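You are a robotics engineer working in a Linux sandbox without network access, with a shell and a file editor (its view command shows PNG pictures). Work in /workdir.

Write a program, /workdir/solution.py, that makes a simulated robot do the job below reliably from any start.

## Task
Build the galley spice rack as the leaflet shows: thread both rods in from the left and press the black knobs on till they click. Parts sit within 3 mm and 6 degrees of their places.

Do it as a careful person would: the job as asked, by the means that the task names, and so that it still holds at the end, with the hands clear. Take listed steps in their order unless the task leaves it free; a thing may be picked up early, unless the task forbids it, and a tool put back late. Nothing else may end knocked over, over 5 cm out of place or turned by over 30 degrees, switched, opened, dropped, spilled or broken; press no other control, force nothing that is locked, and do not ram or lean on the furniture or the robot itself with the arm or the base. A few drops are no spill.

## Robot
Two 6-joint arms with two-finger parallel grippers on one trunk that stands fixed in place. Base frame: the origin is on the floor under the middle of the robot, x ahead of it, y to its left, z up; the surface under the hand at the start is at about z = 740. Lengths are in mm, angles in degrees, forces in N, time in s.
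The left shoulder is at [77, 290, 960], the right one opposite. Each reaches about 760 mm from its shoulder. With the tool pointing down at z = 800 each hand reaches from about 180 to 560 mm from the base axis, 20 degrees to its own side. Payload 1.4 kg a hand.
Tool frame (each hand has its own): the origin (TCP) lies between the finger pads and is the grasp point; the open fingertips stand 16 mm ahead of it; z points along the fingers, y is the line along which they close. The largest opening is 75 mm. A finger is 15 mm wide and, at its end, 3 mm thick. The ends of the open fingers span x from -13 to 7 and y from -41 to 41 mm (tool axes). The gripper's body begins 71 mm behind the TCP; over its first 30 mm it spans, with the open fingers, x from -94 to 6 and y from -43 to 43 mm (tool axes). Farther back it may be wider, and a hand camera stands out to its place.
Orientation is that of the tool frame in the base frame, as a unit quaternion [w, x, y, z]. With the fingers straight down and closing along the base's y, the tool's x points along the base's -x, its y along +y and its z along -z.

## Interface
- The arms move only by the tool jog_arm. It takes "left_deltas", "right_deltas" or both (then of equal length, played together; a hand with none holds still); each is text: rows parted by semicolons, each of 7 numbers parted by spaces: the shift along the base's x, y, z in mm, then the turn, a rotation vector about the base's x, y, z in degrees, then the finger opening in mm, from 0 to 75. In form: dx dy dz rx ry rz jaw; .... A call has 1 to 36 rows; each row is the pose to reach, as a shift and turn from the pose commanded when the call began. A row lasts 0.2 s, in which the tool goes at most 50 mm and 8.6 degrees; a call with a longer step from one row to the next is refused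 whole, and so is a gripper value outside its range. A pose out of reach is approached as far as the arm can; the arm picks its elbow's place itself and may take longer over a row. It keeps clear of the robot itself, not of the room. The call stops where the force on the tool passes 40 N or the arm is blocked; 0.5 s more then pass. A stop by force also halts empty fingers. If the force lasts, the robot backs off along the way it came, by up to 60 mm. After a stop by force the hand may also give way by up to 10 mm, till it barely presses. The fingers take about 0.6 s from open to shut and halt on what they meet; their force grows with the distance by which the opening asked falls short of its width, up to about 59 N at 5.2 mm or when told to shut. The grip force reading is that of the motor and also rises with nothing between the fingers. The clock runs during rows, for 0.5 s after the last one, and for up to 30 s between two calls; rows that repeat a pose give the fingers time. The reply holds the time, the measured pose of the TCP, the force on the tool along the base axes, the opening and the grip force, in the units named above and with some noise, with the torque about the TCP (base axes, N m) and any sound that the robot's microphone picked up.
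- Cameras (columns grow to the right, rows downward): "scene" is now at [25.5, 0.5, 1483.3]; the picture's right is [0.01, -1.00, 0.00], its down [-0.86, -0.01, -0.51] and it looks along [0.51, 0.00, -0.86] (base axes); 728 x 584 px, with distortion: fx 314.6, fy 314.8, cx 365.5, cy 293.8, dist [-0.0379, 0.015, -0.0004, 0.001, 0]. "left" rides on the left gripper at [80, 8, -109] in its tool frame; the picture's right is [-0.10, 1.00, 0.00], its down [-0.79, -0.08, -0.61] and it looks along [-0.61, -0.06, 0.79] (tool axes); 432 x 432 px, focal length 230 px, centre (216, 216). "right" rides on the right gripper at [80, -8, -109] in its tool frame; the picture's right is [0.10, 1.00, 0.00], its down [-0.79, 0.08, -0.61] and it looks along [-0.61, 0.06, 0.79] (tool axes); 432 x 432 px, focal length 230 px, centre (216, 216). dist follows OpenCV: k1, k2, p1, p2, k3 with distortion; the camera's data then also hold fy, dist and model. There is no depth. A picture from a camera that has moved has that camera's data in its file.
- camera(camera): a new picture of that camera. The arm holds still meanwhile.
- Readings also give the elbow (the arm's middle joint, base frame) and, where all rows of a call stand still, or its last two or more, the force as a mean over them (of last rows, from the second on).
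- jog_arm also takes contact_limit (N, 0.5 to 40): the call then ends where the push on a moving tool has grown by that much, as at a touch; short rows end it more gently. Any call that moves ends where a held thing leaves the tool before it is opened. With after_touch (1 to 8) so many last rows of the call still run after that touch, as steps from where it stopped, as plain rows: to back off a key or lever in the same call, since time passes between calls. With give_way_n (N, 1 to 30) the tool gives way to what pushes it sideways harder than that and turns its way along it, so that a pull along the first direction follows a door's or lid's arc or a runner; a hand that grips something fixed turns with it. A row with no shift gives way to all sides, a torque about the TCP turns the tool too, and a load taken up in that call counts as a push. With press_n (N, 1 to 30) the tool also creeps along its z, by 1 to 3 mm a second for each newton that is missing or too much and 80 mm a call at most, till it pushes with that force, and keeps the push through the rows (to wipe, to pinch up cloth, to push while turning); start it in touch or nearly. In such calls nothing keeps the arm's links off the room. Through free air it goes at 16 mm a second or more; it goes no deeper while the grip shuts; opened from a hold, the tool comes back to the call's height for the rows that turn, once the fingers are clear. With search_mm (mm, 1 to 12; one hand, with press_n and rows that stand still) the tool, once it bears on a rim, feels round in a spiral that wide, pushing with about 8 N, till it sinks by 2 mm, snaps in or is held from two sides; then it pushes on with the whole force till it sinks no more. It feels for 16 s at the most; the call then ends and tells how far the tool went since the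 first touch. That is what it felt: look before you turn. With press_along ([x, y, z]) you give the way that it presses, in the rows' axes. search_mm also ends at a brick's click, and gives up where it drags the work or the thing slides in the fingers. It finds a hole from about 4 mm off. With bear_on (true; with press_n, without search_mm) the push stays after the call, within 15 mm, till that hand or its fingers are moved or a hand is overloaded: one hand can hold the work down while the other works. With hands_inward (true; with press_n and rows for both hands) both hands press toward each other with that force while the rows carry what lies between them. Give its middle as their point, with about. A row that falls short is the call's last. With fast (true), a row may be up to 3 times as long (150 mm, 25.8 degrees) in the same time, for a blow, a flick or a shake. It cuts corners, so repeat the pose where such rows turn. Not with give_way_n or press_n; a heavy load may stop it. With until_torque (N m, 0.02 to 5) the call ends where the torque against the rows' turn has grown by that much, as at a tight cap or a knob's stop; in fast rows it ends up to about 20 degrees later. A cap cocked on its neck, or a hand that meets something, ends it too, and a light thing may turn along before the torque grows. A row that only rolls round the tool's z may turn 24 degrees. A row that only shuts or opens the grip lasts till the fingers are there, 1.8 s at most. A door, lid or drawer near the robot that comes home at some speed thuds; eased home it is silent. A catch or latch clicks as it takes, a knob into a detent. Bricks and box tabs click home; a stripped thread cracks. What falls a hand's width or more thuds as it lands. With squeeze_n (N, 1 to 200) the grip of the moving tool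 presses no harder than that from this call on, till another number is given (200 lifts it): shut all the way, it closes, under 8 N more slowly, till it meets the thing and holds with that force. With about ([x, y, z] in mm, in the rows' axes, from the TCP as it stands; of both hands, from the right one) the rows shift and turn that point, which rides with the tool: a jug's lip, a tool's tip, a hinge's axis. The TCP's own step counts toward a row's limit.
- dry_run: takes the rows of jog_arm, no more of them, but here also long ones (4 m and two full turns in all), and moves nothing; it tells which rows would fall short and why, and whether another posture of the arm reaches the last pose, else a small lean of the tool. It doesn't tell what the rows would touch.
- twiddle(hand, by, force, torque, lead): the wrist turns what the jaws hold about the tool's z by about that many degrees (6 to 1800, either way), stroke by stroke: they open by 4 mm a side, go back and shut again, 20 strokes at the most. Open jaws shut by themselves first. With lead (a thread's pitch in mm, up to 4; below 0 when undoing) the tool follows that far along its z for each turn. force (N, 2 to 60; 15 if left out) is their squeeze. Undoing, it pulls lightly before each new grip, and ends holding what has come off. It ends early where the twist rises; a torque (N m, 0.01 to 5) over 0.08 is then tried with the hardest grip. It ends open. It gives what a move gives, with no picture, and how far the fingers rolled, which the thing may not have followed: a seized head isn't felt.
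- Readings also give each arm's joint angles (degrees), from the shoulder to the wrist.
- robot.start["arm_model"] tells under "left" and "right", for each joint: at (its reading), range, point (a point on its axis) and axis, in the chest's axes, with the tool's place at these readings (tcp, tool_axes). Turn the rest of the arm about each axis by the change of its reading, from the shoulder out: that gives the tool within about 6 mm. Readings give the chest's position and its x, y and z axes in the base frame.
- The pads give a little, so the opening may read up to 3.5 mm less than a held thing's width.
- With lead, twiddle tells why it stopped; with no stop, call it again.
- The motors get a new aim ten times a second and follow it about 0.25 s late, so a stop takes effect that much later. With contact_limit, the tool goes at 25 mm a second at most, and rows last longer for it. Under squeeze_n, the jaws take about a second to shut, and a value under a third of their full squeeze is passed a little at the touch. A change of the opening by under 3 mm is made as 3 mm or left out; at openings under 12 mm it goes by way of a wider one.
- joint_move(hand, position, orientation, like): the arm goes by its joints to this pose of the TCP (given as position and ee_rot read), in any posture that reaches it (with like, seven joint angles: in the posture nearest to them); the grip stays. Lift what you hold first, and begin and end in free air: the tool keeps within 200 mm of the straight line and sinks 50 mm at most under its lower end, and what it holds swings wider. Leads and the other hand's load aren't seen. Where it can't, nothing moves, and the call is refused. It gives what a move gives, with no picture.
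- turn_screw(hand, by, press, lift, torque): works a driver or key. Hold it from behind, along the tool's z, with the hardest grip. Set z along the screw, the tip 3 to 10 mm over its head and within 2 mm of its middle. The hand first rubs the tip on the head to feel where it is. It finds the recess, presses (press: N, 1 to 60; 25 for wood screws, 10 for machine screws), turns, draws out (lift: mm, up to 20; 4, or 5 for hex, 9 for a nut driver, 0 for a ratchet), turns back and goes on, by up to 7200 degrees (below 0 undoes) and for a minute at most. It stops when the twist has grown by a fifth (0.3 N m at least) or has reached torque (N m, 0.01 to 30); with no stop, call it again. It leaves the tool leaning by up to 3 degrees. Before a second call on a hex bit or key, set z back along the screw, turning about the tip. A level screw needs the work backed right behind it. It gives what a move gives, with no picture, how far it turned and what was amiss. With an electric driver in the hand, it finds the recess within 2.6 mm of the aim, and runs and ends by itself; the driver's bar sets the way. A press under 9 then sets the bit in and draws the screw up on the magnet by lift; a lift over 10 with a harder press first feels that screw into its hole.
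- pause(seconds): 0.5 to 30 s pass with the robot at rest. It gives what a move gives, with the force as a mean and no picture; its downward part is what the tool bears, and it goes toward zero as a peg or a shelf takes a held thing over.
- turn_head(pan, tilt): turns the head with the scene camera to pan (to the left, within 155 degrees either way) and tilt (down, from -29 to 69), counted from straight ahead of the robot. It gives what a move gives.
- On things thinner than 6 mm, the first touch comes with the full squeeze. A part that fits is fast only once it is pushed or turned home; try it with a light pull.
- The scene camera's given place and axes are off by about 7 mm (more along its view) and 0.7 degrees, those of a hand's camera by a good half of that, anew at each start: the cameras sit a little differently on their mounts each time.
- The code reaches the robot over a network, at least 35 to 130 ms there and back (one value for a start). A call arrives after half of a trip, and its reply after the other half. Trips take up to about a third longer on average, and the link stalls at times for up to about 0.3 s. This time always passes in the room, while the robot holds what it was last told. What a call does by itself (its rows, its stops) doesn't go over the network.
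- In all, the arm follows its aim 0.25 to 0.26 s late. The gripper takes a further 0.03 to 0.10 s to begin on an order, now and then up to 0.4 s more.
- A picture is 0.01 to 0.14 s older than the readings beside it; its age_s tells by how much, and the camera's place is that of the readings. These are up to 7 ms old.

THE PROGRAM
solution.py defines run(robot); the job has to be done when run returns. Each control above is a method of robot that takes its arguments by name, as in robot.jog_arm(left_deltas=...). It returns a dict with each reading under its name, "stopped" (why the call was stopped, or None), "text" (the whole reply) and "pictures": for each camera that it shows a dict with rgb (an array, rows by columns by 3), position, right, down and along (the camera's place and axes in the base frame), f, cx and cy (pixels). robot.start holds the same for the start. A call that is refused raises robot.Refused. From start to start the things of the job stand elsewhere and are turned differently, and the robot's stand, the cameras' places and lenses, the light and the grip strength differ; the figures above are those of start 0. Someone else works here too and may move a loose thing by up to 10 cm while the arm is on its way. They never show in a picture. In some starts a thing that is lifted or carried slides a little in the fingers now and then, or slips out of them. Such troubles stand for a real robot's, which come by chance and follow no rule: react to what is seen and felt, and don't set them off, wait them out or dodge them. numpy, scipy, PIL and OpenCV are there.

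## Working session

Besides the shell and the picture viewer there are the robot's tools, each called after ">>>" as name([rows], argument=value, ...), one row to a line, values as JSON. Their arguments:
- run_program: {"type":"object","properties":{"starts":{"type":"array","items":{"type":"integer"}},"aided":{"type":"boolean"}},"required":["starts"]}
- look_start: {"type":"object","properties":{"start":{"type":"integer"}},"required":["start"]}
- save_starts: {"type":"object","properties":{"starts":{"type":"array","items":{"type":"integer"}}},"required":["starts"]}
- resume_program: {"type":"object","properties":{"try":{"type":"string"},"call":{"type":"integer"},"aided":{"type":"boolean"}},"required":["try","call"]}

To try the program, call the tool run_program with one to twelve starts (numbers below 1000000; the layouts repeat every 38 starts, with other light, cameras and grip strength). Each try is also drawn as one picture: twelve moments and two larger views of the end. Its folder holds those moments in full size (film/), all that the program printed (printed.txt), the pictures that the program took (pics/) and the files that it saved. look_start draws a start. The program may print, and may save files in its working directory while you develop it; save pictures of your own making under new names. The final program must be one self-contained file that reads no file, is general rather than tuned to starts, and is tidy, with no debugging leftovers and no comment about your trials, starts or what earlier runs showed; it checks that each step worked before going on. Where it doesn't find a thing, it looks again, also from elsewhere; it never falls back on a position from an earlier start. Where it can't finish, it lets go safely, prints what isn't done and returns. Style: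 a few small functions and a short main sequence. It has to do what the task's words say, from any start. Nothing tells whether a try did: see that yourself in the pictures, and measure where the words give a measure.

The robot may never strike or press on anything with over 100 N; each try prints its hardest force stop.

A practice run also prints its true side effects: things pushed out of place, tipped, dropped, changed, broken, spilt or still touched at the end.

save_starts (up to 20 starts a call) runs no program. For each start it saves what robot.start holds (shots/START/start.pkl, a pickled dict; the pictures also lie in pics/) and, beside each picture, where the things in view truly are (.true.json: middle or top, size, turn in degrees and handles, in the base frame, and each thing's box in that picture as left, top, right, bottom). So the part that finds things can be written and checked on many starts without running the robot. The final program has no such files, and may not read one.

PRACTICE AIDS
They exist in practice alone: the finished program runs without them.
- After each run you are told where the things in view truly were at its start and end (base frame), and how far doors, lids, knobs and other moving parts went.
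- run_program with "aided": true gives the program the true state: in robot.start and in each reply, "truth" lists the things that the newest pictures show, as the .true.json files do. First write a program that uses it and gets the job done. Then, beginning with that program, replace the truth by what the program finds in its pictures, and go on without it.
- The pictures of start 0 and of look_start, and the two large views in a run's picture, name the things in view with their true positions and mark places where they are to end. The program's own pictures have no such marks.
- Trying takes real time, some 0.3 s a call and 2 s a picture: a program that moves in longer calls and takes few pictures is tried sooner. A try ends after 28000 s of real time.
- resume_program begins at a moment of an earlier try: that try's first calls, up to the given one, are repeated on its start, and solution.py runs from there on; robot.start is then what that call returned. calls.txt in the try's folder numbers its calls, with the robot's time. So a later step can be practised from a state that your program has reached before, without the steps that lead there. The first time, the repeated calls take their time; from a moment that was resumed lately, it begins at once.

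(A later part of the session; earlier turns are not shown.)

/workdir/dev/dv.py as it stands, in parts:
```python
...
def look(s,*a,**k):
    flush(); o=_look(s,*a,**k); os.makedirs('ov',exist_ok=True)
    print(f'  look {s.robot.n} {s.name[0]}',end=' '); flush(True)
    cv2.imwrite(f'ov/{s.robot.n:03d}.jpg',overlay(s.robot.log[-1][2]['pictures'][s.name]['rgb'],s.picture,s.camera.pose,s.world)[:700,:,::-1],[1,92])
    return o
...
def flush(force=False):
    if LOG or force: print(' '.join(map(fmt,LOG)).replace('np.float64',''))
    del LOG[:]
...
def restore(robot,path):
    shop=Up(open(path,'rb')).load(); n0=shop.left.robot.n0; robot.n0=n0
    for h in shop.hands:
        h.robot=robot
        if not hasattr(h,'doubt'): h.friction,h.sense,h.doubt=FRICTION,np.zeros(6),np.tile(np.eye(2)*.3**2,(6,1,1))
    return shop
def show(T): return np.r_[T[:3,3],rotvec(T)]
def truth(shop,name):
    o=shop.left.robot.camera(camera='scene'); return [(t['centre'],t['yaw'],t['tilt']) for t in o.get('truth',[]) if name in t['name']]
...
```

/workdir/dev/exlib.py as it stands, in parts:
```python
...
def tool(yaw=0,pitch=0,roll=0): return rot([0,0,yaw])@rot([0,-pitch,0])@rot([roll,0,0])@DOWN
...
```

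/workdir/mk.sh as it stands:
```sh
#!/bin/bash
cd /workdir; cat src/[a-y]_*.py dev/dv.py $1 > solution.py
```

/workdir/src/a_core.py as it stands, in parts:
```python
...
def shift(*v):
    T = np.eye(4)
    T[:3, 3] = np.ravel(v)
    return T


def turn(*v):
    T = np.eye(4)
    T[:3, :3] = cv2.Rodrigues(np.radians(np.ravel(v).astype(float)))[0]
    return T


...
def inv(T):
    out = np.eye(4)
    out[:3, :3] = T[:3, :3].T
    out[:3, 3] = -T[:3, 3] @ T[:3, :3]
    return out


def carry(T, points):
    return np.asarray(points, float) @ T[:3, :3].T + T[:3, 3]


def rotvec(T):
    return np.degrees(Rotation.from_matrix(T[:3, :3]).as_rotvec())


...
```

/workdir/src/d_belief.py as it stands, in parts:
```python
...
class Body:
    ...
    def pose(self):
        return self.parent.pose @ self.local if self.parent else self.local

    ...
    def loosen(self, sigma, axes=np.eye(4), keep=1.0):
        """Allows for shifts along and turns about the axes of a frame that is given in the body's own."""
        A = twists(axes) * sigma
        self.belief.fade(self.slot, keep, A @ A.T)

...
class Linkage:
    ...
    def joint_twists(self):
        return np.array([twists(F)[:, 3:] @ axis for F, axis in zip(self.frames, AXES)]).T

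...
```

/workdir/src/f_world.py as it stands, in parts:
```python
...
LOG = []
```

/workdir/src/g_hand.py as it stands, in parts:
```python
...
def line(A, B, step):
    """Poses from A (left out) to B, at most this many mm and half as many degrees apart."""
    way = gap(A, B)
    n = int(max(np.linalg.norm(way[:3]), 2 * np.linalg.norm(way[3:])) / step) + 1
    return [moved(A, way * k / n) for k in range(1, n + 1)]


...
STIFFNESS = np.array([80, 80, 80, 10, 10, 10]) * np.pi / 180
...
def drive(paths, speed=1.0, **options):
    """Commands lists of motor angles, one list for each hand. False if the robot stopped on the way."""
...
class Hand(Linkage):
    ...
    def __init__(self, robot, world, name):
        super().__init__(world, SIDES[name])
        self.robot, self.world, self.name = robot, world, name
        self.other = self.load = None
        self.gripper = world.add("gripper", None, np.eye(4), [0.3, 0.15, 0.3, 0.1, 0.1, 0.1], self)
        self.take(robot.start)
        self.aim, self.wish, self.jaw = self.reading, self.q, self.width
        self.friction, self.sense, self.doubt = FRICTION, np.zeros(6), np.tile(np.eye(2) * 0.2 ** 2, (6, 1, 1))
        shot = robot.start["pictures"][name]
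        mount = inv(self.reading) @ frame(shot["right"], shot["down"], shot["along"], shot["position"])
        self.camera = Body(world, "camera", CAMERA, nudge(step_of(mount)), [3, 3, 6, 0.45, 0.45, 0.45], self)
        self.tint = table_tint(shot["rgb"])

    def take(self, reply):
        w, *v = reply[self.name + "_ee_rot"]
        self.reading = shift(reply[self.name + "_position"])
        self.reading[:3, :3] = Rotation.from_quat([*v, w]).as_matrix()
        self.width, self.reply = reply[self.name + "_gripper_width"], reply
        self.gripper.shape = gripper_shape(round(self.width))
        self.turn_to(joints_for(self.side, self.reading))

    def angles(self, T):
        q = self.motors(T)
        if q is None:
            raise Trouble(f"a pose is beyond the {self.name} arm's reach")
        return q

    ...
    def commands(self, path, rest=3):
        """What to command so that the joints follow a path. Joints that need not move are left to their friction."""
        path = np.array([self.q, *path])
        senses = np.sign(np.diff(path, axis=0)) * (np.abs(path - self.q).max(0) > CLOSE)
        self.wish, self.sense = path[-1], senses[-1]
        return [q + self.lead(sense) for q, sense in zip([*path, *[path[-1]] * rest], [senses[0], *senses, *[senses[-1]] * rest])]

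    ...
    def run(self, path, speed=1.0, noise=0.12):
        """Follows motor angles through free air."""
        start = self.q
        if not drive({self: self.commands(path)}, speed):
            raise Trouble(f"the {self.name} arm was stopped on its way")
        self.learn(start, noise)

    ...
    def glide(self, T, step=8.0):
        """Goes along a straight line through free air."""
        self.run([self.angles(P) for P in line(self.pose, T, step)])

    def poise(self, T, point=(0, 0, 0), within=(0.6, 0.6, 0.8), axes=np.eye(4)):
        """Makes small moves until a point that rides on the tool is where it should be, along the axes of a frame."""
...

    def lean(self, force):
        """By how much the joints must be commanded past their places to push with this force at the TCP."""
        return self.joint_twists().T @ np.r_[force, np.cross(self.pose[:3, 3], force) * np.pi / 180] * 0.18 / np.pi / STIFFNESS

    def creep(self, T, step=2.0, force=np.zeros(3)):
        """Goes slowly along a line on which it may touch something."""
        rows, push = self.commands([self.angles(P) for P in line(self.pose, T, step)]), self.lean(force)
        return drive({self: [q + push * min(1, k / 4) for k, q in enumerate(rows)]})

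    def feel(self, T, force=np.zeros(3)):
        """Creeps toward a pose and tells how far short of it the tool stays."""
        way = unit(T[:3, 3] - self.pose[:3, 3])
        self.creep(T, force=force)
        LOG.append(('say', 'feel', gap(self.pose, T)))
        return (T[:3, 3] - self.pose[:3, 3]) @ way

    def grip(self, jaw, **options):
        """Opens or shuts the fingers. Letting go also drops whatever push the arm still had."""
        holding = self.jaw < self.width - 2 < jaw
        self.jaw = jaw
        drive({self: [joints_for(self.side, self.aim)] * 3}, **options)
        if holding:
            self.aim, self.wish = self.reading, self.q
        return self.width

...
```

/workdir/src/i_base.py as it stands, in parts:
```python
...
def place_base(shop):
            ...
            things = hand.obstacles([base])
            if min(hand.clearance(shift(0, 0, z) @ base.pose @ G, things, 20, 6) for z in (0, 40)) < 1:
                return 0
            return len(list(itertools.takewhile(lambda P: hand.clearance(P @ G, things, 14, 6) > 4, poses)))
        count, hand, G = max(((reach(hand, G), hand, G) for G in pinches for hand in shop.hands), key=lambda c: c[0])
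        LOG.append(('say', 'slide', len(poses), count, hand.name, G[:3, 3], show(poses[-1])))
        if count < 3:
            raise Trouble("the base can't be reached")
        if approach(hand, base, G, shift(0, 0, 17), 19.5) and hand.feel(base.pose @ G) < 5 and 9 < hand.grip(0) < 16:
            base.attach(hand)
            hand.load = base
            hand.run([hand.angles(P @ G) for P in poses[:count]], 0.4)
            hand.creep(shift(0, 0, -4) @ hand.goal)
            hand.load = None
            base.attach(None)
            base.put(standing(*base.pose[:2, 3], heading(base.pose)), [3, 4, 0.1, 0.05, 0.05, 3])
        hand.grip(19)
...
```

>>> resume_program(try="023_start0", call=134, aided=true)

```text
start 0: the program ran to its end; ended at 396 s after 23 calls; force stops 0; side effects: sr upright3 is still touched; picture: runs/024_start0/film.png
truly, at the start (base frame, mm): spice rack base middle [385.0, 5.0, 749.0], turned 62.0 degrees; rack upright middle [469.0, 289.0, 797.0], turned -104.0 degrees; rack upright middle [457.0, 239.0, 797.0], turned -104.0 degrees; rack upright middle [444.0, 188.0, 797.0], turned -104.0 degrees; rack back board middle [598.0, 96.0, 788.0], turned -89.0 degrees; guard rail rod middle [559.0, -191.0, 761.0], turned -72.0 degrees; guard rail rod middle [605.0, -177.0, 761.0], turned -72.0 degrees; rail end knob middle [353.0, -186.0, 750.0], turned 58.0 degrees; rail end knob middle [393.0, -256.0, 750.0], turned 80.0 degrees; upright holder middle [450.0, 241.0, 751.0], turned -104.0 degrees; rail rest middle [581.0, -182.0, 751.0], turned -72.0 degrees; back board holder middle [598.0, 96.0, 752.0], turned -89.0 degrees; power outlet middle [515.0, 380.0, 760.0], turned -90.0 degrees; battery gauge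 middle [430.0, 440.0, 759.0], turned -90.0 degrees; charging outlet middle [515.0, 450.0, 760.0], turned -90.0 degrees; dimmer knob middle [590.0, 380.0, 750.0], turned -90.0 degrees
truly, at the end (base frame, mm): spice rack base middle [277.0, 3.0, 749.0], turned -89.0 degrees; rack upright middle [469.0, 289.0, 797.0], turned -104.0 degrees; rack upright middle [456.0, 239.0, 797.0], turned -104.0 degrees; rack upright middle [279.0, 1.0, 809.0], turned -89.0 degrees; rack back board middle [598.0, 96.0, 788.0], turned -89.0 degrees; guard rail rod middle [559.0, -191.0, 761.0], turned -72.0 degrees; guard rail rod middle [605.0, -177.0, 761.0], turned -72.0 degrees; rail end knob middle [353.0, -186.0, 750.0], turned 58.0 degrees; rail end knob middle [393.0, -256.0, 750.0], turned 80.0 degrees; rail rest middle [581.0, -182.0, 751.0], turned -72.0 degrees; upright holder middle [450.0, 241.0, 751.0], turned -104.0 degrees; back board holder middle [598.0, 96.0, 752.0], turned -89.0 degrees
[poise 1 [0.6 0.4 0.3]]
  look 136 r gripper:0.92/62/0.0 base:0.84/174/0.1 upright:0.81/133/0.8 knob:0.81/34/0.1 upright h:0.90/30/0.0 upright:0.78/28/0.0 back boar:0.85/10/0.0
[poise 5 [0.2 0.2 0.5]]
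  look 142 r gripper:0.92/62/0.0 base:0.84/174/0.3 upright:0.82/130/0.3 knob:0.84/34/0.1 upright h:0.84/30/0.2 upright:0.78/19/0.1 back boar:0.83/9/0.0
hover 142 part [ 0.2  -0.08 18.45 -0.08  0.05  0.12] F [-3.6, 6.2, -0.6] w 8.1
[0.22 0.18 0.86 0.71 0.92 0.69]
[feel [-1.15  1.5  -7.78  0.3   0.05 -0.19]]
in 143 part [ 1.86  1.2  15.79  0.05 -0.3   0.19] F [-0.4, -0.5, 7.1] w 8.1
  look 144 r gripper:0.92/62/0.0 base:0.81/162/0.2 upright:0.78/134/0.1 knob:0.83/34/0.1 upright h:0.83/30/0.1 upright:0.81/13/0.1 back boar:0.77/9/0.0
seen 144 part [ 1.82  1.21 15.83  0.05 -0.3   0.19] F [-0.4, -0.5, 7.1] w 8.1
push 0 145 part [ 2.09  1.04 15.52  0.27 -0.29  0.19] F [1.6, -0.2, 12.6] w 8.1
push 5 146 part [ 1.54  1.92 15.14  0.18 -0.37 -0.29] F [0.2, -1.2, 16.4] w 8.1
push 10 147 part [ 1.74  1.36 14.56  0.41 -0.47 -0.3 ] F [1.8, -1.6, 21.6] w 8.1
push 15 148 part [-0.13 -0.53 13.04  0.17 -0.27 -0.03] F [0.9, -1.1, 25.0] w 8.1
push 20 149 part [-2.23 -1.55  8.99  0.03  0.18 -0.08] F [-0.4, -0.3, 28.7] w 8.1
push 30 150 part [-2.48 -2.3   8.36 -0.1   0.3  -0.18] F [1.8, -0.8, 38.3] w 8.1
  look 151 r gripper:0.92/62/0.0 base:0.78/176/0.2 upright:0.19/114/0.5 knob:0.82/37/0.1 upright h:0.87/30/0.1 upright:0.81/22/0.1 back boar:0.80/9/0.0 upright:0.87/8/0.0
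seen 151 part [-2.48 -2.32  8.38 -0.1   0.3  -0.18] F [1.8, -0.8, 38.3] w 8.1
[([469.0, 289.0, 797.0], -104.0, 0), ([456.0, 239.0, 797.0], -104.0, 0), ([279.0, 1.0, 808.0], -89.0, 1)] [([277.0, 3.0, 749.0], -89.0, 0)]
pull 155 part [ 2.71  1.38 15.85  0.3  -0.61 -0.07] F [-4.2, 7.2, 0.0] w 8.1
[([469.0, 289.0, 797.0], -104.0, 0), ([456.0, 239.0, 797.0], -104.0, 0), ([279.0, 1.0, 809.0], -89.0, 1)] [([277.0, 3.0, 749.0], -89.0, 0)]
```

```bash
cd /workdir; cat > dev/e5.py <<'E'
def st(h,tag,ref,body=None):
    flush(); b=body or h.load
    print(tag,h.robot.n,'part',show(inv(ref)@b.pose),'F',h.reply[h.name+'_wrist_force'],'w',h.width)
def extra(o): return [l for l in o['text'].split('\n') if not l.startswith(('left','right','t:','chest','head'))]
def main(robot):
    shop=restore(robot,'/workdir/runs/023_start0/ck_above.pkl'); L,R=shop.hands; b=shop.base; h=L; W=shop.world; u=h.load
    place=lambda: b.pose@shift(0,0,18)
    at=lambda z,x=0,y=0: place()@shift(x,y,z)@inv(u.local)
    tip=carry(u.local,[0,-6,-16])
    for x,y in ((1.5,1),(-2,0),(0,-2),(0,0)):
        h.poise(at(19,x,y),tip,(.6,.6,1)); st(h,'hover',place()); t=h.reply['t']
        o=robot.jog_arm(left_deltas='0 0 0 0 0 0 0',press_n=8,search_mm=5,press_along=[0,0,-1]); h.take(o); h.aim=h.reading; print(o['t']-t,extra(o))
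        st(h,'searched',place()); print(truth(shop,'upright')[2],truth(shop,'base'))
        h.creep(shift(0,0,25)@h.pose); print('   pulled',truth(shop,'upright')[2],truth(shop,'base'))
        if truth(shop,'base')[0][0][2]>752: break
        h.glide(at(30)); R.look(); LOG.clear()
E
./mk.sh dev/e5.py
```

```text
(no output)
```

>>> resume_program(try="023_start0", call=134, aided=true)

```text
start 0: the program ran to its end; ended at 506 s after 65 calls; force stops 0; side effects: sr upright3 is still touched; picture: runs/025_start0/film.png
truly, at the start (base frame, mm): spice rack base middle [385.0, 5.0, 749.0], turned 62.0 degrees; rack upright middle [469.0, 289.0, 797.0], turned -104.0 degrees; rack upright middle [457.0, 239.0, 797.0], turned -104.0 degrees; rack upright middle [444.0, 188.0, 797.0], turned -104.0 degrees; rack back board middle [598.0, 96.0, 788.0], turned -89.0 degrees; guard rail rod middle [559.0, -191.0, 761.0], turned -72.0 degrees; guard rail rod middle [605.0, -177.0, 761.0], turned -72.0 degrees; rail end knob middle [353.0, -186.0, 750.0], turned 58.0 degrees; rail end knob middle [393.0, -256.0, 750.0], turned 80.0 degrees; upright holder middle [450.0, 241.0, 751.0], turned -104.0 degrees; rail rest middle [581.0, -182.0, 751.0], turned -72.0 degrees; back board holder middle [598.0, 96.0, 752.0], turned -89.0 degrees; power outlet middle [515.0, 380.0, 760.0], turned -90.0 degrees; battery gauge middle [430.0, 440.0, 759.0], turned -90.0 degrees; charging outlet middle [515.0, 450.0, 760.0], turned -90.0 degrees; dimmer knob middle [590.0, 380.0, 750.0], turned -90.0 degrees
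truly, at the end (base frame, mm): spice rack base middle [277.0, 3.0, 749.0], turned -89.0 degrees; rack upright middle [469.0, 289.0, 797.0], turned -104.0 degrees; rack upright middle [456.0, 239.0, 797.0], turned -104.0 degrees; rack upright middle [287.0, -4.0, 811.0], turned -88.0 degrees; rack back board middle [598.0, 96.0, 788.0], turned -89.0 degrees; guard rail rod middle [559.0, -191.0, 761.0], turned -72.0 degrees; guard rail rod middle [605.0, -177.0, 761.0], turned -72.0 degrees; rail end knob middle [353.0, -186.0, 750.0], turned 58.0 degrees; rail end knob middle [393.0, -256.0, 750.0], turned 80.0 degrees; rail rest middle [581.0, -182.0, 751.0], turned -72.0 degrees; upright holder middle [450.0, 241.0, 751.0], turned -104.0 degrees; back board holder middle [598.0, 96.0, 752.0], turned -89.0 degrees
[poise 5 [-0.   0.4  0.4]]
hover 139 part [ 1.84  1.05 18.59 -0.07 -0.07  0.21] F [-1.3, 3.5, 1.3] w 8.1
17.700000000000045 ['the left tool went since the first touch: [2.8, -0.2, 0.4]']
searched 140 part [ 3.68  1.58 15.56 -1.44  0.23 -0.08] F [-4.1, 8.0, 10.5] w 8.1
([281.0, 0.0, 809.0], -89.0, 2) [([277.0, 3.0, 749.0], -89.0, 0)]
   pulled ([286.0, -6.0, 814.0], -89.0, 1) [([277.0, 3.0, 749.0], -89.0, 0)]
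  look 148 r gripper:0.92/62/0.0 base:0.85/158/0.3 upright:0.76/132/1.1 knob:0.84/39/0.1 upright h:0.81/30/0.3 upright:0.68/10/0.1 back boar:0.79/9/0.0
[poise 8 [0.2 0.  0.8]]
hover 156 part [-1.95 -0.19 18.21 -0.09  0.05 -0.04] F [-0.2, -1.2, -4.0] w 8.1
18.5 ['the left tool went since the first touch: [2.9, -0.2, -0.6]']
searched 157 part [14.26  9.78 15.48  0.33 -3.35 -0.52] F [-5.5, 7.5, 10.8] w 8.1
([287.0, -8.0, 809.0], -90.0, 4) [([277.0, 3.0, 749.0], -89.0, 0)]
   pulled ([293.0, -15.0, 818.0], -90.0, 4) [([277.0, 3.0, 749.0], -89.0, 0)]
  look 165 r gripper:0.91/62/0.0 base:0.81/170/0.4 upright:0.74/136/0.8 knob:0.81/39/0.1 upright h:0.85/30/0.2 upright:0.71/14/0.1 back boar:0.71/9/0.1
[poise 8 [ 1.  -1.6  1.3]]
hover 174 part [ 0.75 -2.35 19.16  0.09 -0.03 -0.13] F [-0.6, 0.3, -4.7] w 8.1
18.80000000000001 ['the left tool went since the first touch: [2.7, 0.0, -0.5]']
searched 175 part [14.3   7.46 15.    0.82 -2.96 -0.67] F [-5.4, 8.3, 10.1] w 8.1
([284.0, -9.0, 809.0], -90.0, 3) [([277.0, 3.0, 749.0], -89.0, 0)]
   pulled ([291.0, -12.0, 817.0], -90.0, 3) [([277.0, 3.0, 749.0], -89.0, 0)]
  look 183 r gripper:0.92/62/0.0 base:0.82/177/0.3 upright:0.70/137/0.5 knob:0.79/41/0.1 upright h:0.84/30/0.1 upright:0.59/26/0.2 back boar:0.66/8/0.1
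[poise 7 [0.4 0.1 1.3]]
hover 190 part [ 0.1  -0.38 17.74 -0.05  0.05 -0.12] F [0.8, -0.4, -1.6] w 8.1
18.19999999999999 ['the left tool went since the first touch: [2.6, 0.1, 0.1]']
searched 191 part [ 9.12  6.06 15.58 -0.07 -1.94  0.05] F [-5.4, 8.6, 11.8] w 8.1
([283.0, -4.0, 809.0], -89.0, 2) [([277.0, 3.0, 749.0], -89.0, 0)]
   pulled ([289.0, -9.0, 817.0], -89.0, 2) [([277.0, 3.0, 749.0], -89.0, 0)]
  look 199 r gripper:0.92/62/0.0 base:0.83/166/0.3 upright:0.68/135/0.1 knob:0.75/41/0.1 upright h:0.83/30/0.1 upright:0.69/13/0.1 back boar:0.67/8/0.1
```

```bash
cd /workdir
python3 - <<'E'
s=open('src/g_hand.py').read()
a=s.index('    def lean(self'); b=s.index('    def grip(self')
s=s[:a]+'''    def pushing(self, stages, point, step):
        """Commands for straight moves to (pose, force) stages; the force acts at a point that rides on the tool."""
        path, forces, last, force = [], [], self.pose @ shift(point), self.force
        for T, goal in stages:
            poses = line(last, T @ shift(point), step)
            poses += poses[-1:] * int(np.linalg.norm(goal - force) / 4 + 2 - len(poses))
            path += [self.angles(P @ shift(-np.array(point))) for P in poses]
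            forces += list(np.linspace(force, goal, len(poses) + 1)[1:])
            last, force = poses[-1], goal
        joints = self.joint_twists()
        give = (joints[:3].T + np.cross(joints[3:].T, last[:3, 3]) * np.pi / 180) * 0.18 / np.pi / STIFFNESS[:, None]
        forces, self.force = [self.force] + forces + [force] * 3, force
        return [q + give @ f for q, f in zip(self.commands(path), forces)]

    def push(self, *stages, point=np.zeros(3), step=1.5):
        """Goes slowly through stages in which it may touch something. Tells how far the point stays from its goal."""
        drive({self: self.pushing(stages, point, step)})
        miss = carry(stages[-1][0], point) - carry(self.pose, point)
        LOG.append(('say', 'push', miss))
        return miss

    def creep(self, T, step=2.0):
        return self.push((T, np.zeros(3)), step=step)

'''+s[b:]
s=s.replace('''        self.other = self.load = None
''','''        self.other, self.load, self.force = None, None, np.zeros(3)
''').replace('''        start = self.q
        if not drive''','''        start, self.force = self.q, np.zeros(3)
        if not drive''').replace('self.aim, self.wish = self.reading, self.q\n','self.aim, self.wish, self.force = self.reading, self.q, np.zeros(3)\n')
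open('src/g_hand.py','w').write(s)
s=open('src/i_base.py').read()
s=s.replace('hand.feel(base.pose @ G) < 5','hand.creep(base.pose @ G)[2] > -5')
open('src/i_base.py','w').write(s)
s=open('dev/dv.py').read()
s=s.replace("        h.robot=robot\n","        h.robot=robot\n        if not hasattr(h,'force'): h.force=np.zeros(3)\n")
s+='''
def st(h,tag,ref,body=None,point=None):
    flush(); b=body or h.load; T=inv(ref)@b.pose
    print(tag,h.robot.n,'part',np.r_[carry(T,[0,0,0] if point is None else point),rotvec(T)].round(1),'F',h.reply[h.name+'_wrist_force'],'w',h.width)
'''
open('dev/dv.py','w').write(s)
E
cat > dev/e5.py <<'E'
def main(robot):
    shop=restore(robot,'/workdir/runs/023_start0/ck_above.pkl'); L,R=shop.hands; b=shop.base; h=L; W=shop.world; u=h.load
    place=lambda: b.pose@shift(0,0,18)
    c=np.array([4.3,13.5,-16]); tip=carry(u.local,c)
    at=lambda x,y,z,k: place()@shift(x,y,z)@turn(-5*k,8*k,0)@shift(-c)@inv(u.local)
    F=lambda *f: place()[:3,:3]@f
    for x,y in ((0,0),(-1.5,-1),(1.5,1)):
        h.poise(at(1+x,9+y,3,1),tip,(1,1.5,1)); R.look(); LOG.clear(); st(h,'hover',place(),point=c)
        h.push((at(1+x,9+y,-2,1),F(0,0,-2)),point=tip); st(h,'touch',place(),point=c)
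        h.push((at(5.5,15,-3,1),F(1.5,1.5,-2)),point=tip); st(h,'slid',place(),point=c)
        h.push((at(5,14.5,-4,0),F(1,1,-2)),point=tip); st(h,'upright',place(),point=c)
        h.push((at(4.3,13.5,-9,0),F(0,0,-2)),point=tip); st(h,'in',place(),point=c)
        print(truth(shop,'upright')[2],truth(shop,'base'))
        h.creep(shift(0,0,25)@h.pose); print('   pulled',truth(shop,'upright')[2],truth(shop,'base'))
        if truth(shop,'base')[0][0][2]>752: break
        b.loosen([1,1,0,0,0,.5]); R.look(); LOG.clear()
E
./mk.sh dev/e5.py
```

```text
(no output)
```

>>> resume_program(try="023_start0", call=134, aided=true)

```text
start 0: the program ran to its end; ended at 428 s after 45 calls; force stops 0; side effects: sr upright3 is still touched; picture: runs/026_start0/film.png
truly, at the start (base frame, mm): spice rack base middle [385.0, 5.0, 749.0], turned 62.0 degrees; rack upright middle [469.0, 289.0, 797.0], turned -104.0 degrees; rack upright middle [457.0, 239.0, 797.0], turned -104.0 degrees; rack upright middle [444.0, 188.0, 797.0], turned -104.0 degrees; rack back board middle [598.0, 96.0, 788.0], turned -89.0 degrees; guard rail rod middle [559.0, -191.0, 761.0], turned -72.0 degrees; guard rail rod middle [605.0, -177.0, 761.0], turned -72.0 degrees; rail end knob middle [353.0, -186.0, 750.0], turned 58.0 degrees; rail end knob middle [393.0, -256.0, 750.0], turned 80.0 degrees; upright holder middle [450.0, 241.0, 751.0], turned -104.0 degrees; rail rest middle [581.0, -182.0, 751.0], turned -72.0 degrees; back board holder middle [598.0, 96.0, 752.0], turned -89.0 degrees; power outlet middle [515.0, 380.0, 760.0], turned -90.0 degrees; battery gauge middle [430.0, 440.0, 759.0], turned -90.0 degrees; charging outlet middle [515.0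, 450.0, 760.0], turned -90.0 degrees; dimmer knob middle [590.0, 380.0, 750.0], turned -90.0 degrees
truly, at the end (base frame, mm): spice rack base middle [278.0, -10.0, 749.0], turned -90.0 degrees; rack upright middle [469.0, 289.0, 797.0], turned -104.0 degrees; rack upright middle [456.0, 239.0, 797.0], turned -104.0 degrees; rack upright middle [285.0, -19.0, 835.0], turned -90.0 degrees; rack back board middle [598.0, 96.0, 788.0], turned -89.0 degrees; guard rail rod middle [559.0, -191.0, 761.0], turned -72.0 degrees; guard rail rod middle [605.0, -177.0, 761.0], turned -72.0 degrees; rail end knob middle [353.0, -186.0, 750.0], turned 58.0 degrees; rail end knob middle [393.0, -256.0, 750.0], turned 80.0 degrees; rail rest middle [581.0, -182.0, 751.0], turned -72.0 degrees; upright holder middle [450.0, 241.0, 751.0], turned -104.0 degrees; back board holder middle [598.0, 96.0, 752.0], turned -89.0 degrees
 7.6 -0.2] F [-6.6, 8.7, -0.5] w 8.1
[push [-9.7  13.62 -3.1 ]]
upright 144 part [18.7 24.  -0.9  1.7 -2.2  0.1] F [4.8, -6.7, -1.6] w 8.1
[push [-0.1   3.71  3.51]]
in 145 part [  8.   13.6 -12.5  -0.   -0.6  -0.1] F [-0.1, -1.3, 3.9] w 8.1
([277.0, -1.0, 797.0], -89.0, 1) [([276.0, -2.0, 749.0], -89.0, 0)]
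   pulled ([275.0, 2.0, 820.0], -89.0, 1) [([275.0, -1.0, 749.0], -89.0, 0)]
[push [ 0.78 -2.05  0.18]]
  look 152 r gripper:0.92/62/0.0 base:0.82/192/4.3 upright:0.78/123/1.4 upright:0.68/46/0.1 knob:0.83/37/0.1 upright h:0.84/30/0.1 upright:0.80/9/0.0 back boar:0.79/9/0.0
[poise 2 [0.9 0.8 0.5]]
  look 155 r gripper:0.92/62/0.0 base:0.82/183/0.2 upright:0.71/129/2.0 knob:0.84/37/0.0 back boar:0.81/9/0.0
hover 155 part [ 0.1  8.8  2.5 -5.2  8.1 -0.2] F [-4.3, 8.4, -0.8] w 8.1
[push [-1.28  0.48 -1.54]]
touch 156 part [-0.   9.3 -0.5 -4.7  7.6 -0.1] F [6.7, -6.5, -0.3] w 8.1
[push [-4.79  5.22  3.83]]
slid 157 part [10.7 19.8 -6.8 -4.3  7.3  0.1] F [-5.0, 6.8, 0.3] w 8.1
[push [-10.9   16.12  -3.45]]
upright 158 part [21.2 25.3 -0.5  2.2 -2.6  0.1] F [3.9, -7.1, -1.4] w 8.1
[push [-0.58  5.29  3.71]]
in 159 part [  9.6  14.  -12.7   0.   -0.6  -0.2] F [-0.3, 0.0, 3.3] w 8.1
([276.0, -7.0, 797.0], -90.0, 1) [([275.0, -8.0, 749.0], -90.0, 0)]
   pulled ([275.0, -6.0, 821.0], -90.0, 1) [([275.0, -7.0, 749.0], -90.0, 0)]
[push [-0.41  0.95 -0.8 ]]
  look 166 r gripper:0.92/62/0.0 base:0.55/179/1.4 upright:0.79/118/1.2 knob:0.81/39/0.1 upright:0.73/37/0.1 upright h:0.89/30/0.0 back boar:0.81/9/0.0 upright:0.82/7/0.0
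[poise 1 [ 0.7  0.4 -0.6]]
  look 168 r gripper:0.92/62/0.0 base:0.56/182/0.1 upright:0.76/125/1.3 knob:0.81/39/0.1 back boar:0.81/9/0.0
hover 168 part [ 2.7 10.3  3.7 -4.9  7.9 -0.2] F [-5.1, 9.1, -1.0] w 8.1
[push [-0.5   0.81 -0.87]]
touch 169 part [ 3.3 10.5 -1.1 -5.   7.9 -0.1] F [-1.8, 4.3, 6.6] w 8.1
[push [-3.22  4.24 -0.78]]
slid 170 part [ 9.7 18.2 -2.2 -4.4  7.4  0.1] F [-7.3, 8.5, 2.0] w 8.1
[push [-12.74  19.52  -6.4 ]]
upright 171 part [24.5 27.2  2.4  2.4 -2.9 -0.1] F [4.5, -8.0, 0.6] w 8.1
[push [-12.29  18.5   -9.69]]
in 172 part [22.8 25.8  0.7  1.7 -2.9  0. ] F [2.5, -3.3, 9.1] w 8.1
([286.0, -19.0, 809.0], -90.0, 4) [([278.0, -10.0, 749.0], -90.0, 0)]
   pulled ([285.0, -19.0, 835.0], -90.0, 4) [([278.0, -10.0, 749.0], -90.0, 0)]
[push [-1.34  0.29 -2.33]]
  look 179 r gripper:0.92/62/0.0 base:0.57/171/3.0 upright:0.79/139/1.6 upright:0.64/50/0.1 knob:0.80/39/0.1 upright h:0.86/30/0.0 upright:0.65/21/0.1 back boar:0.69/9/0.0
```

```bash
cd /workdir; cat mk.sh; wc -l src/* dev/*.py
```

```text
#!/bin/bash
cd /workdir; cat src/[a-y]_*.py dev/dv.py $1 > solution.py
   145 src/a_core.py
   160 src/b_shapes.py
   160 src/c_look.py
   145 src/d_belief.py
    79 src/e_match.py
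   109 src/f_world.py
   242 src/g_hand.py
   131 src/h_survey.py
    81 src/i_base.py
    63 dev/ba.py
    57 dev/cal.py
    10 dev/crop.py
    75 dev/dv.py
     7 dev/e1.py
     3 dev/e2.py
    15 dev/e3.py
     5 dev/e4.py
    16 dev/e5.py
    27 dev/ex1.py
    36 dev/ex2.py
    20 dev/ex3.py
    37 dev/ex4.py
    37 dev/exlib.py
    18 dev/fake.py
    14 dev/grid.py
    37 dev/kcal.py
    30 dev/kcal2.py
    29 dev/kin.py
    19 dev/ld.py
    12 dev/mont.py
    46 dev/off.py
    12 dev/ov.py
    50 dev/par.py
    27 dev/plotlay.py
    18 dev/t1.py
    30 dev/t2.py
    10 dev/tr.py
  2012 total
```

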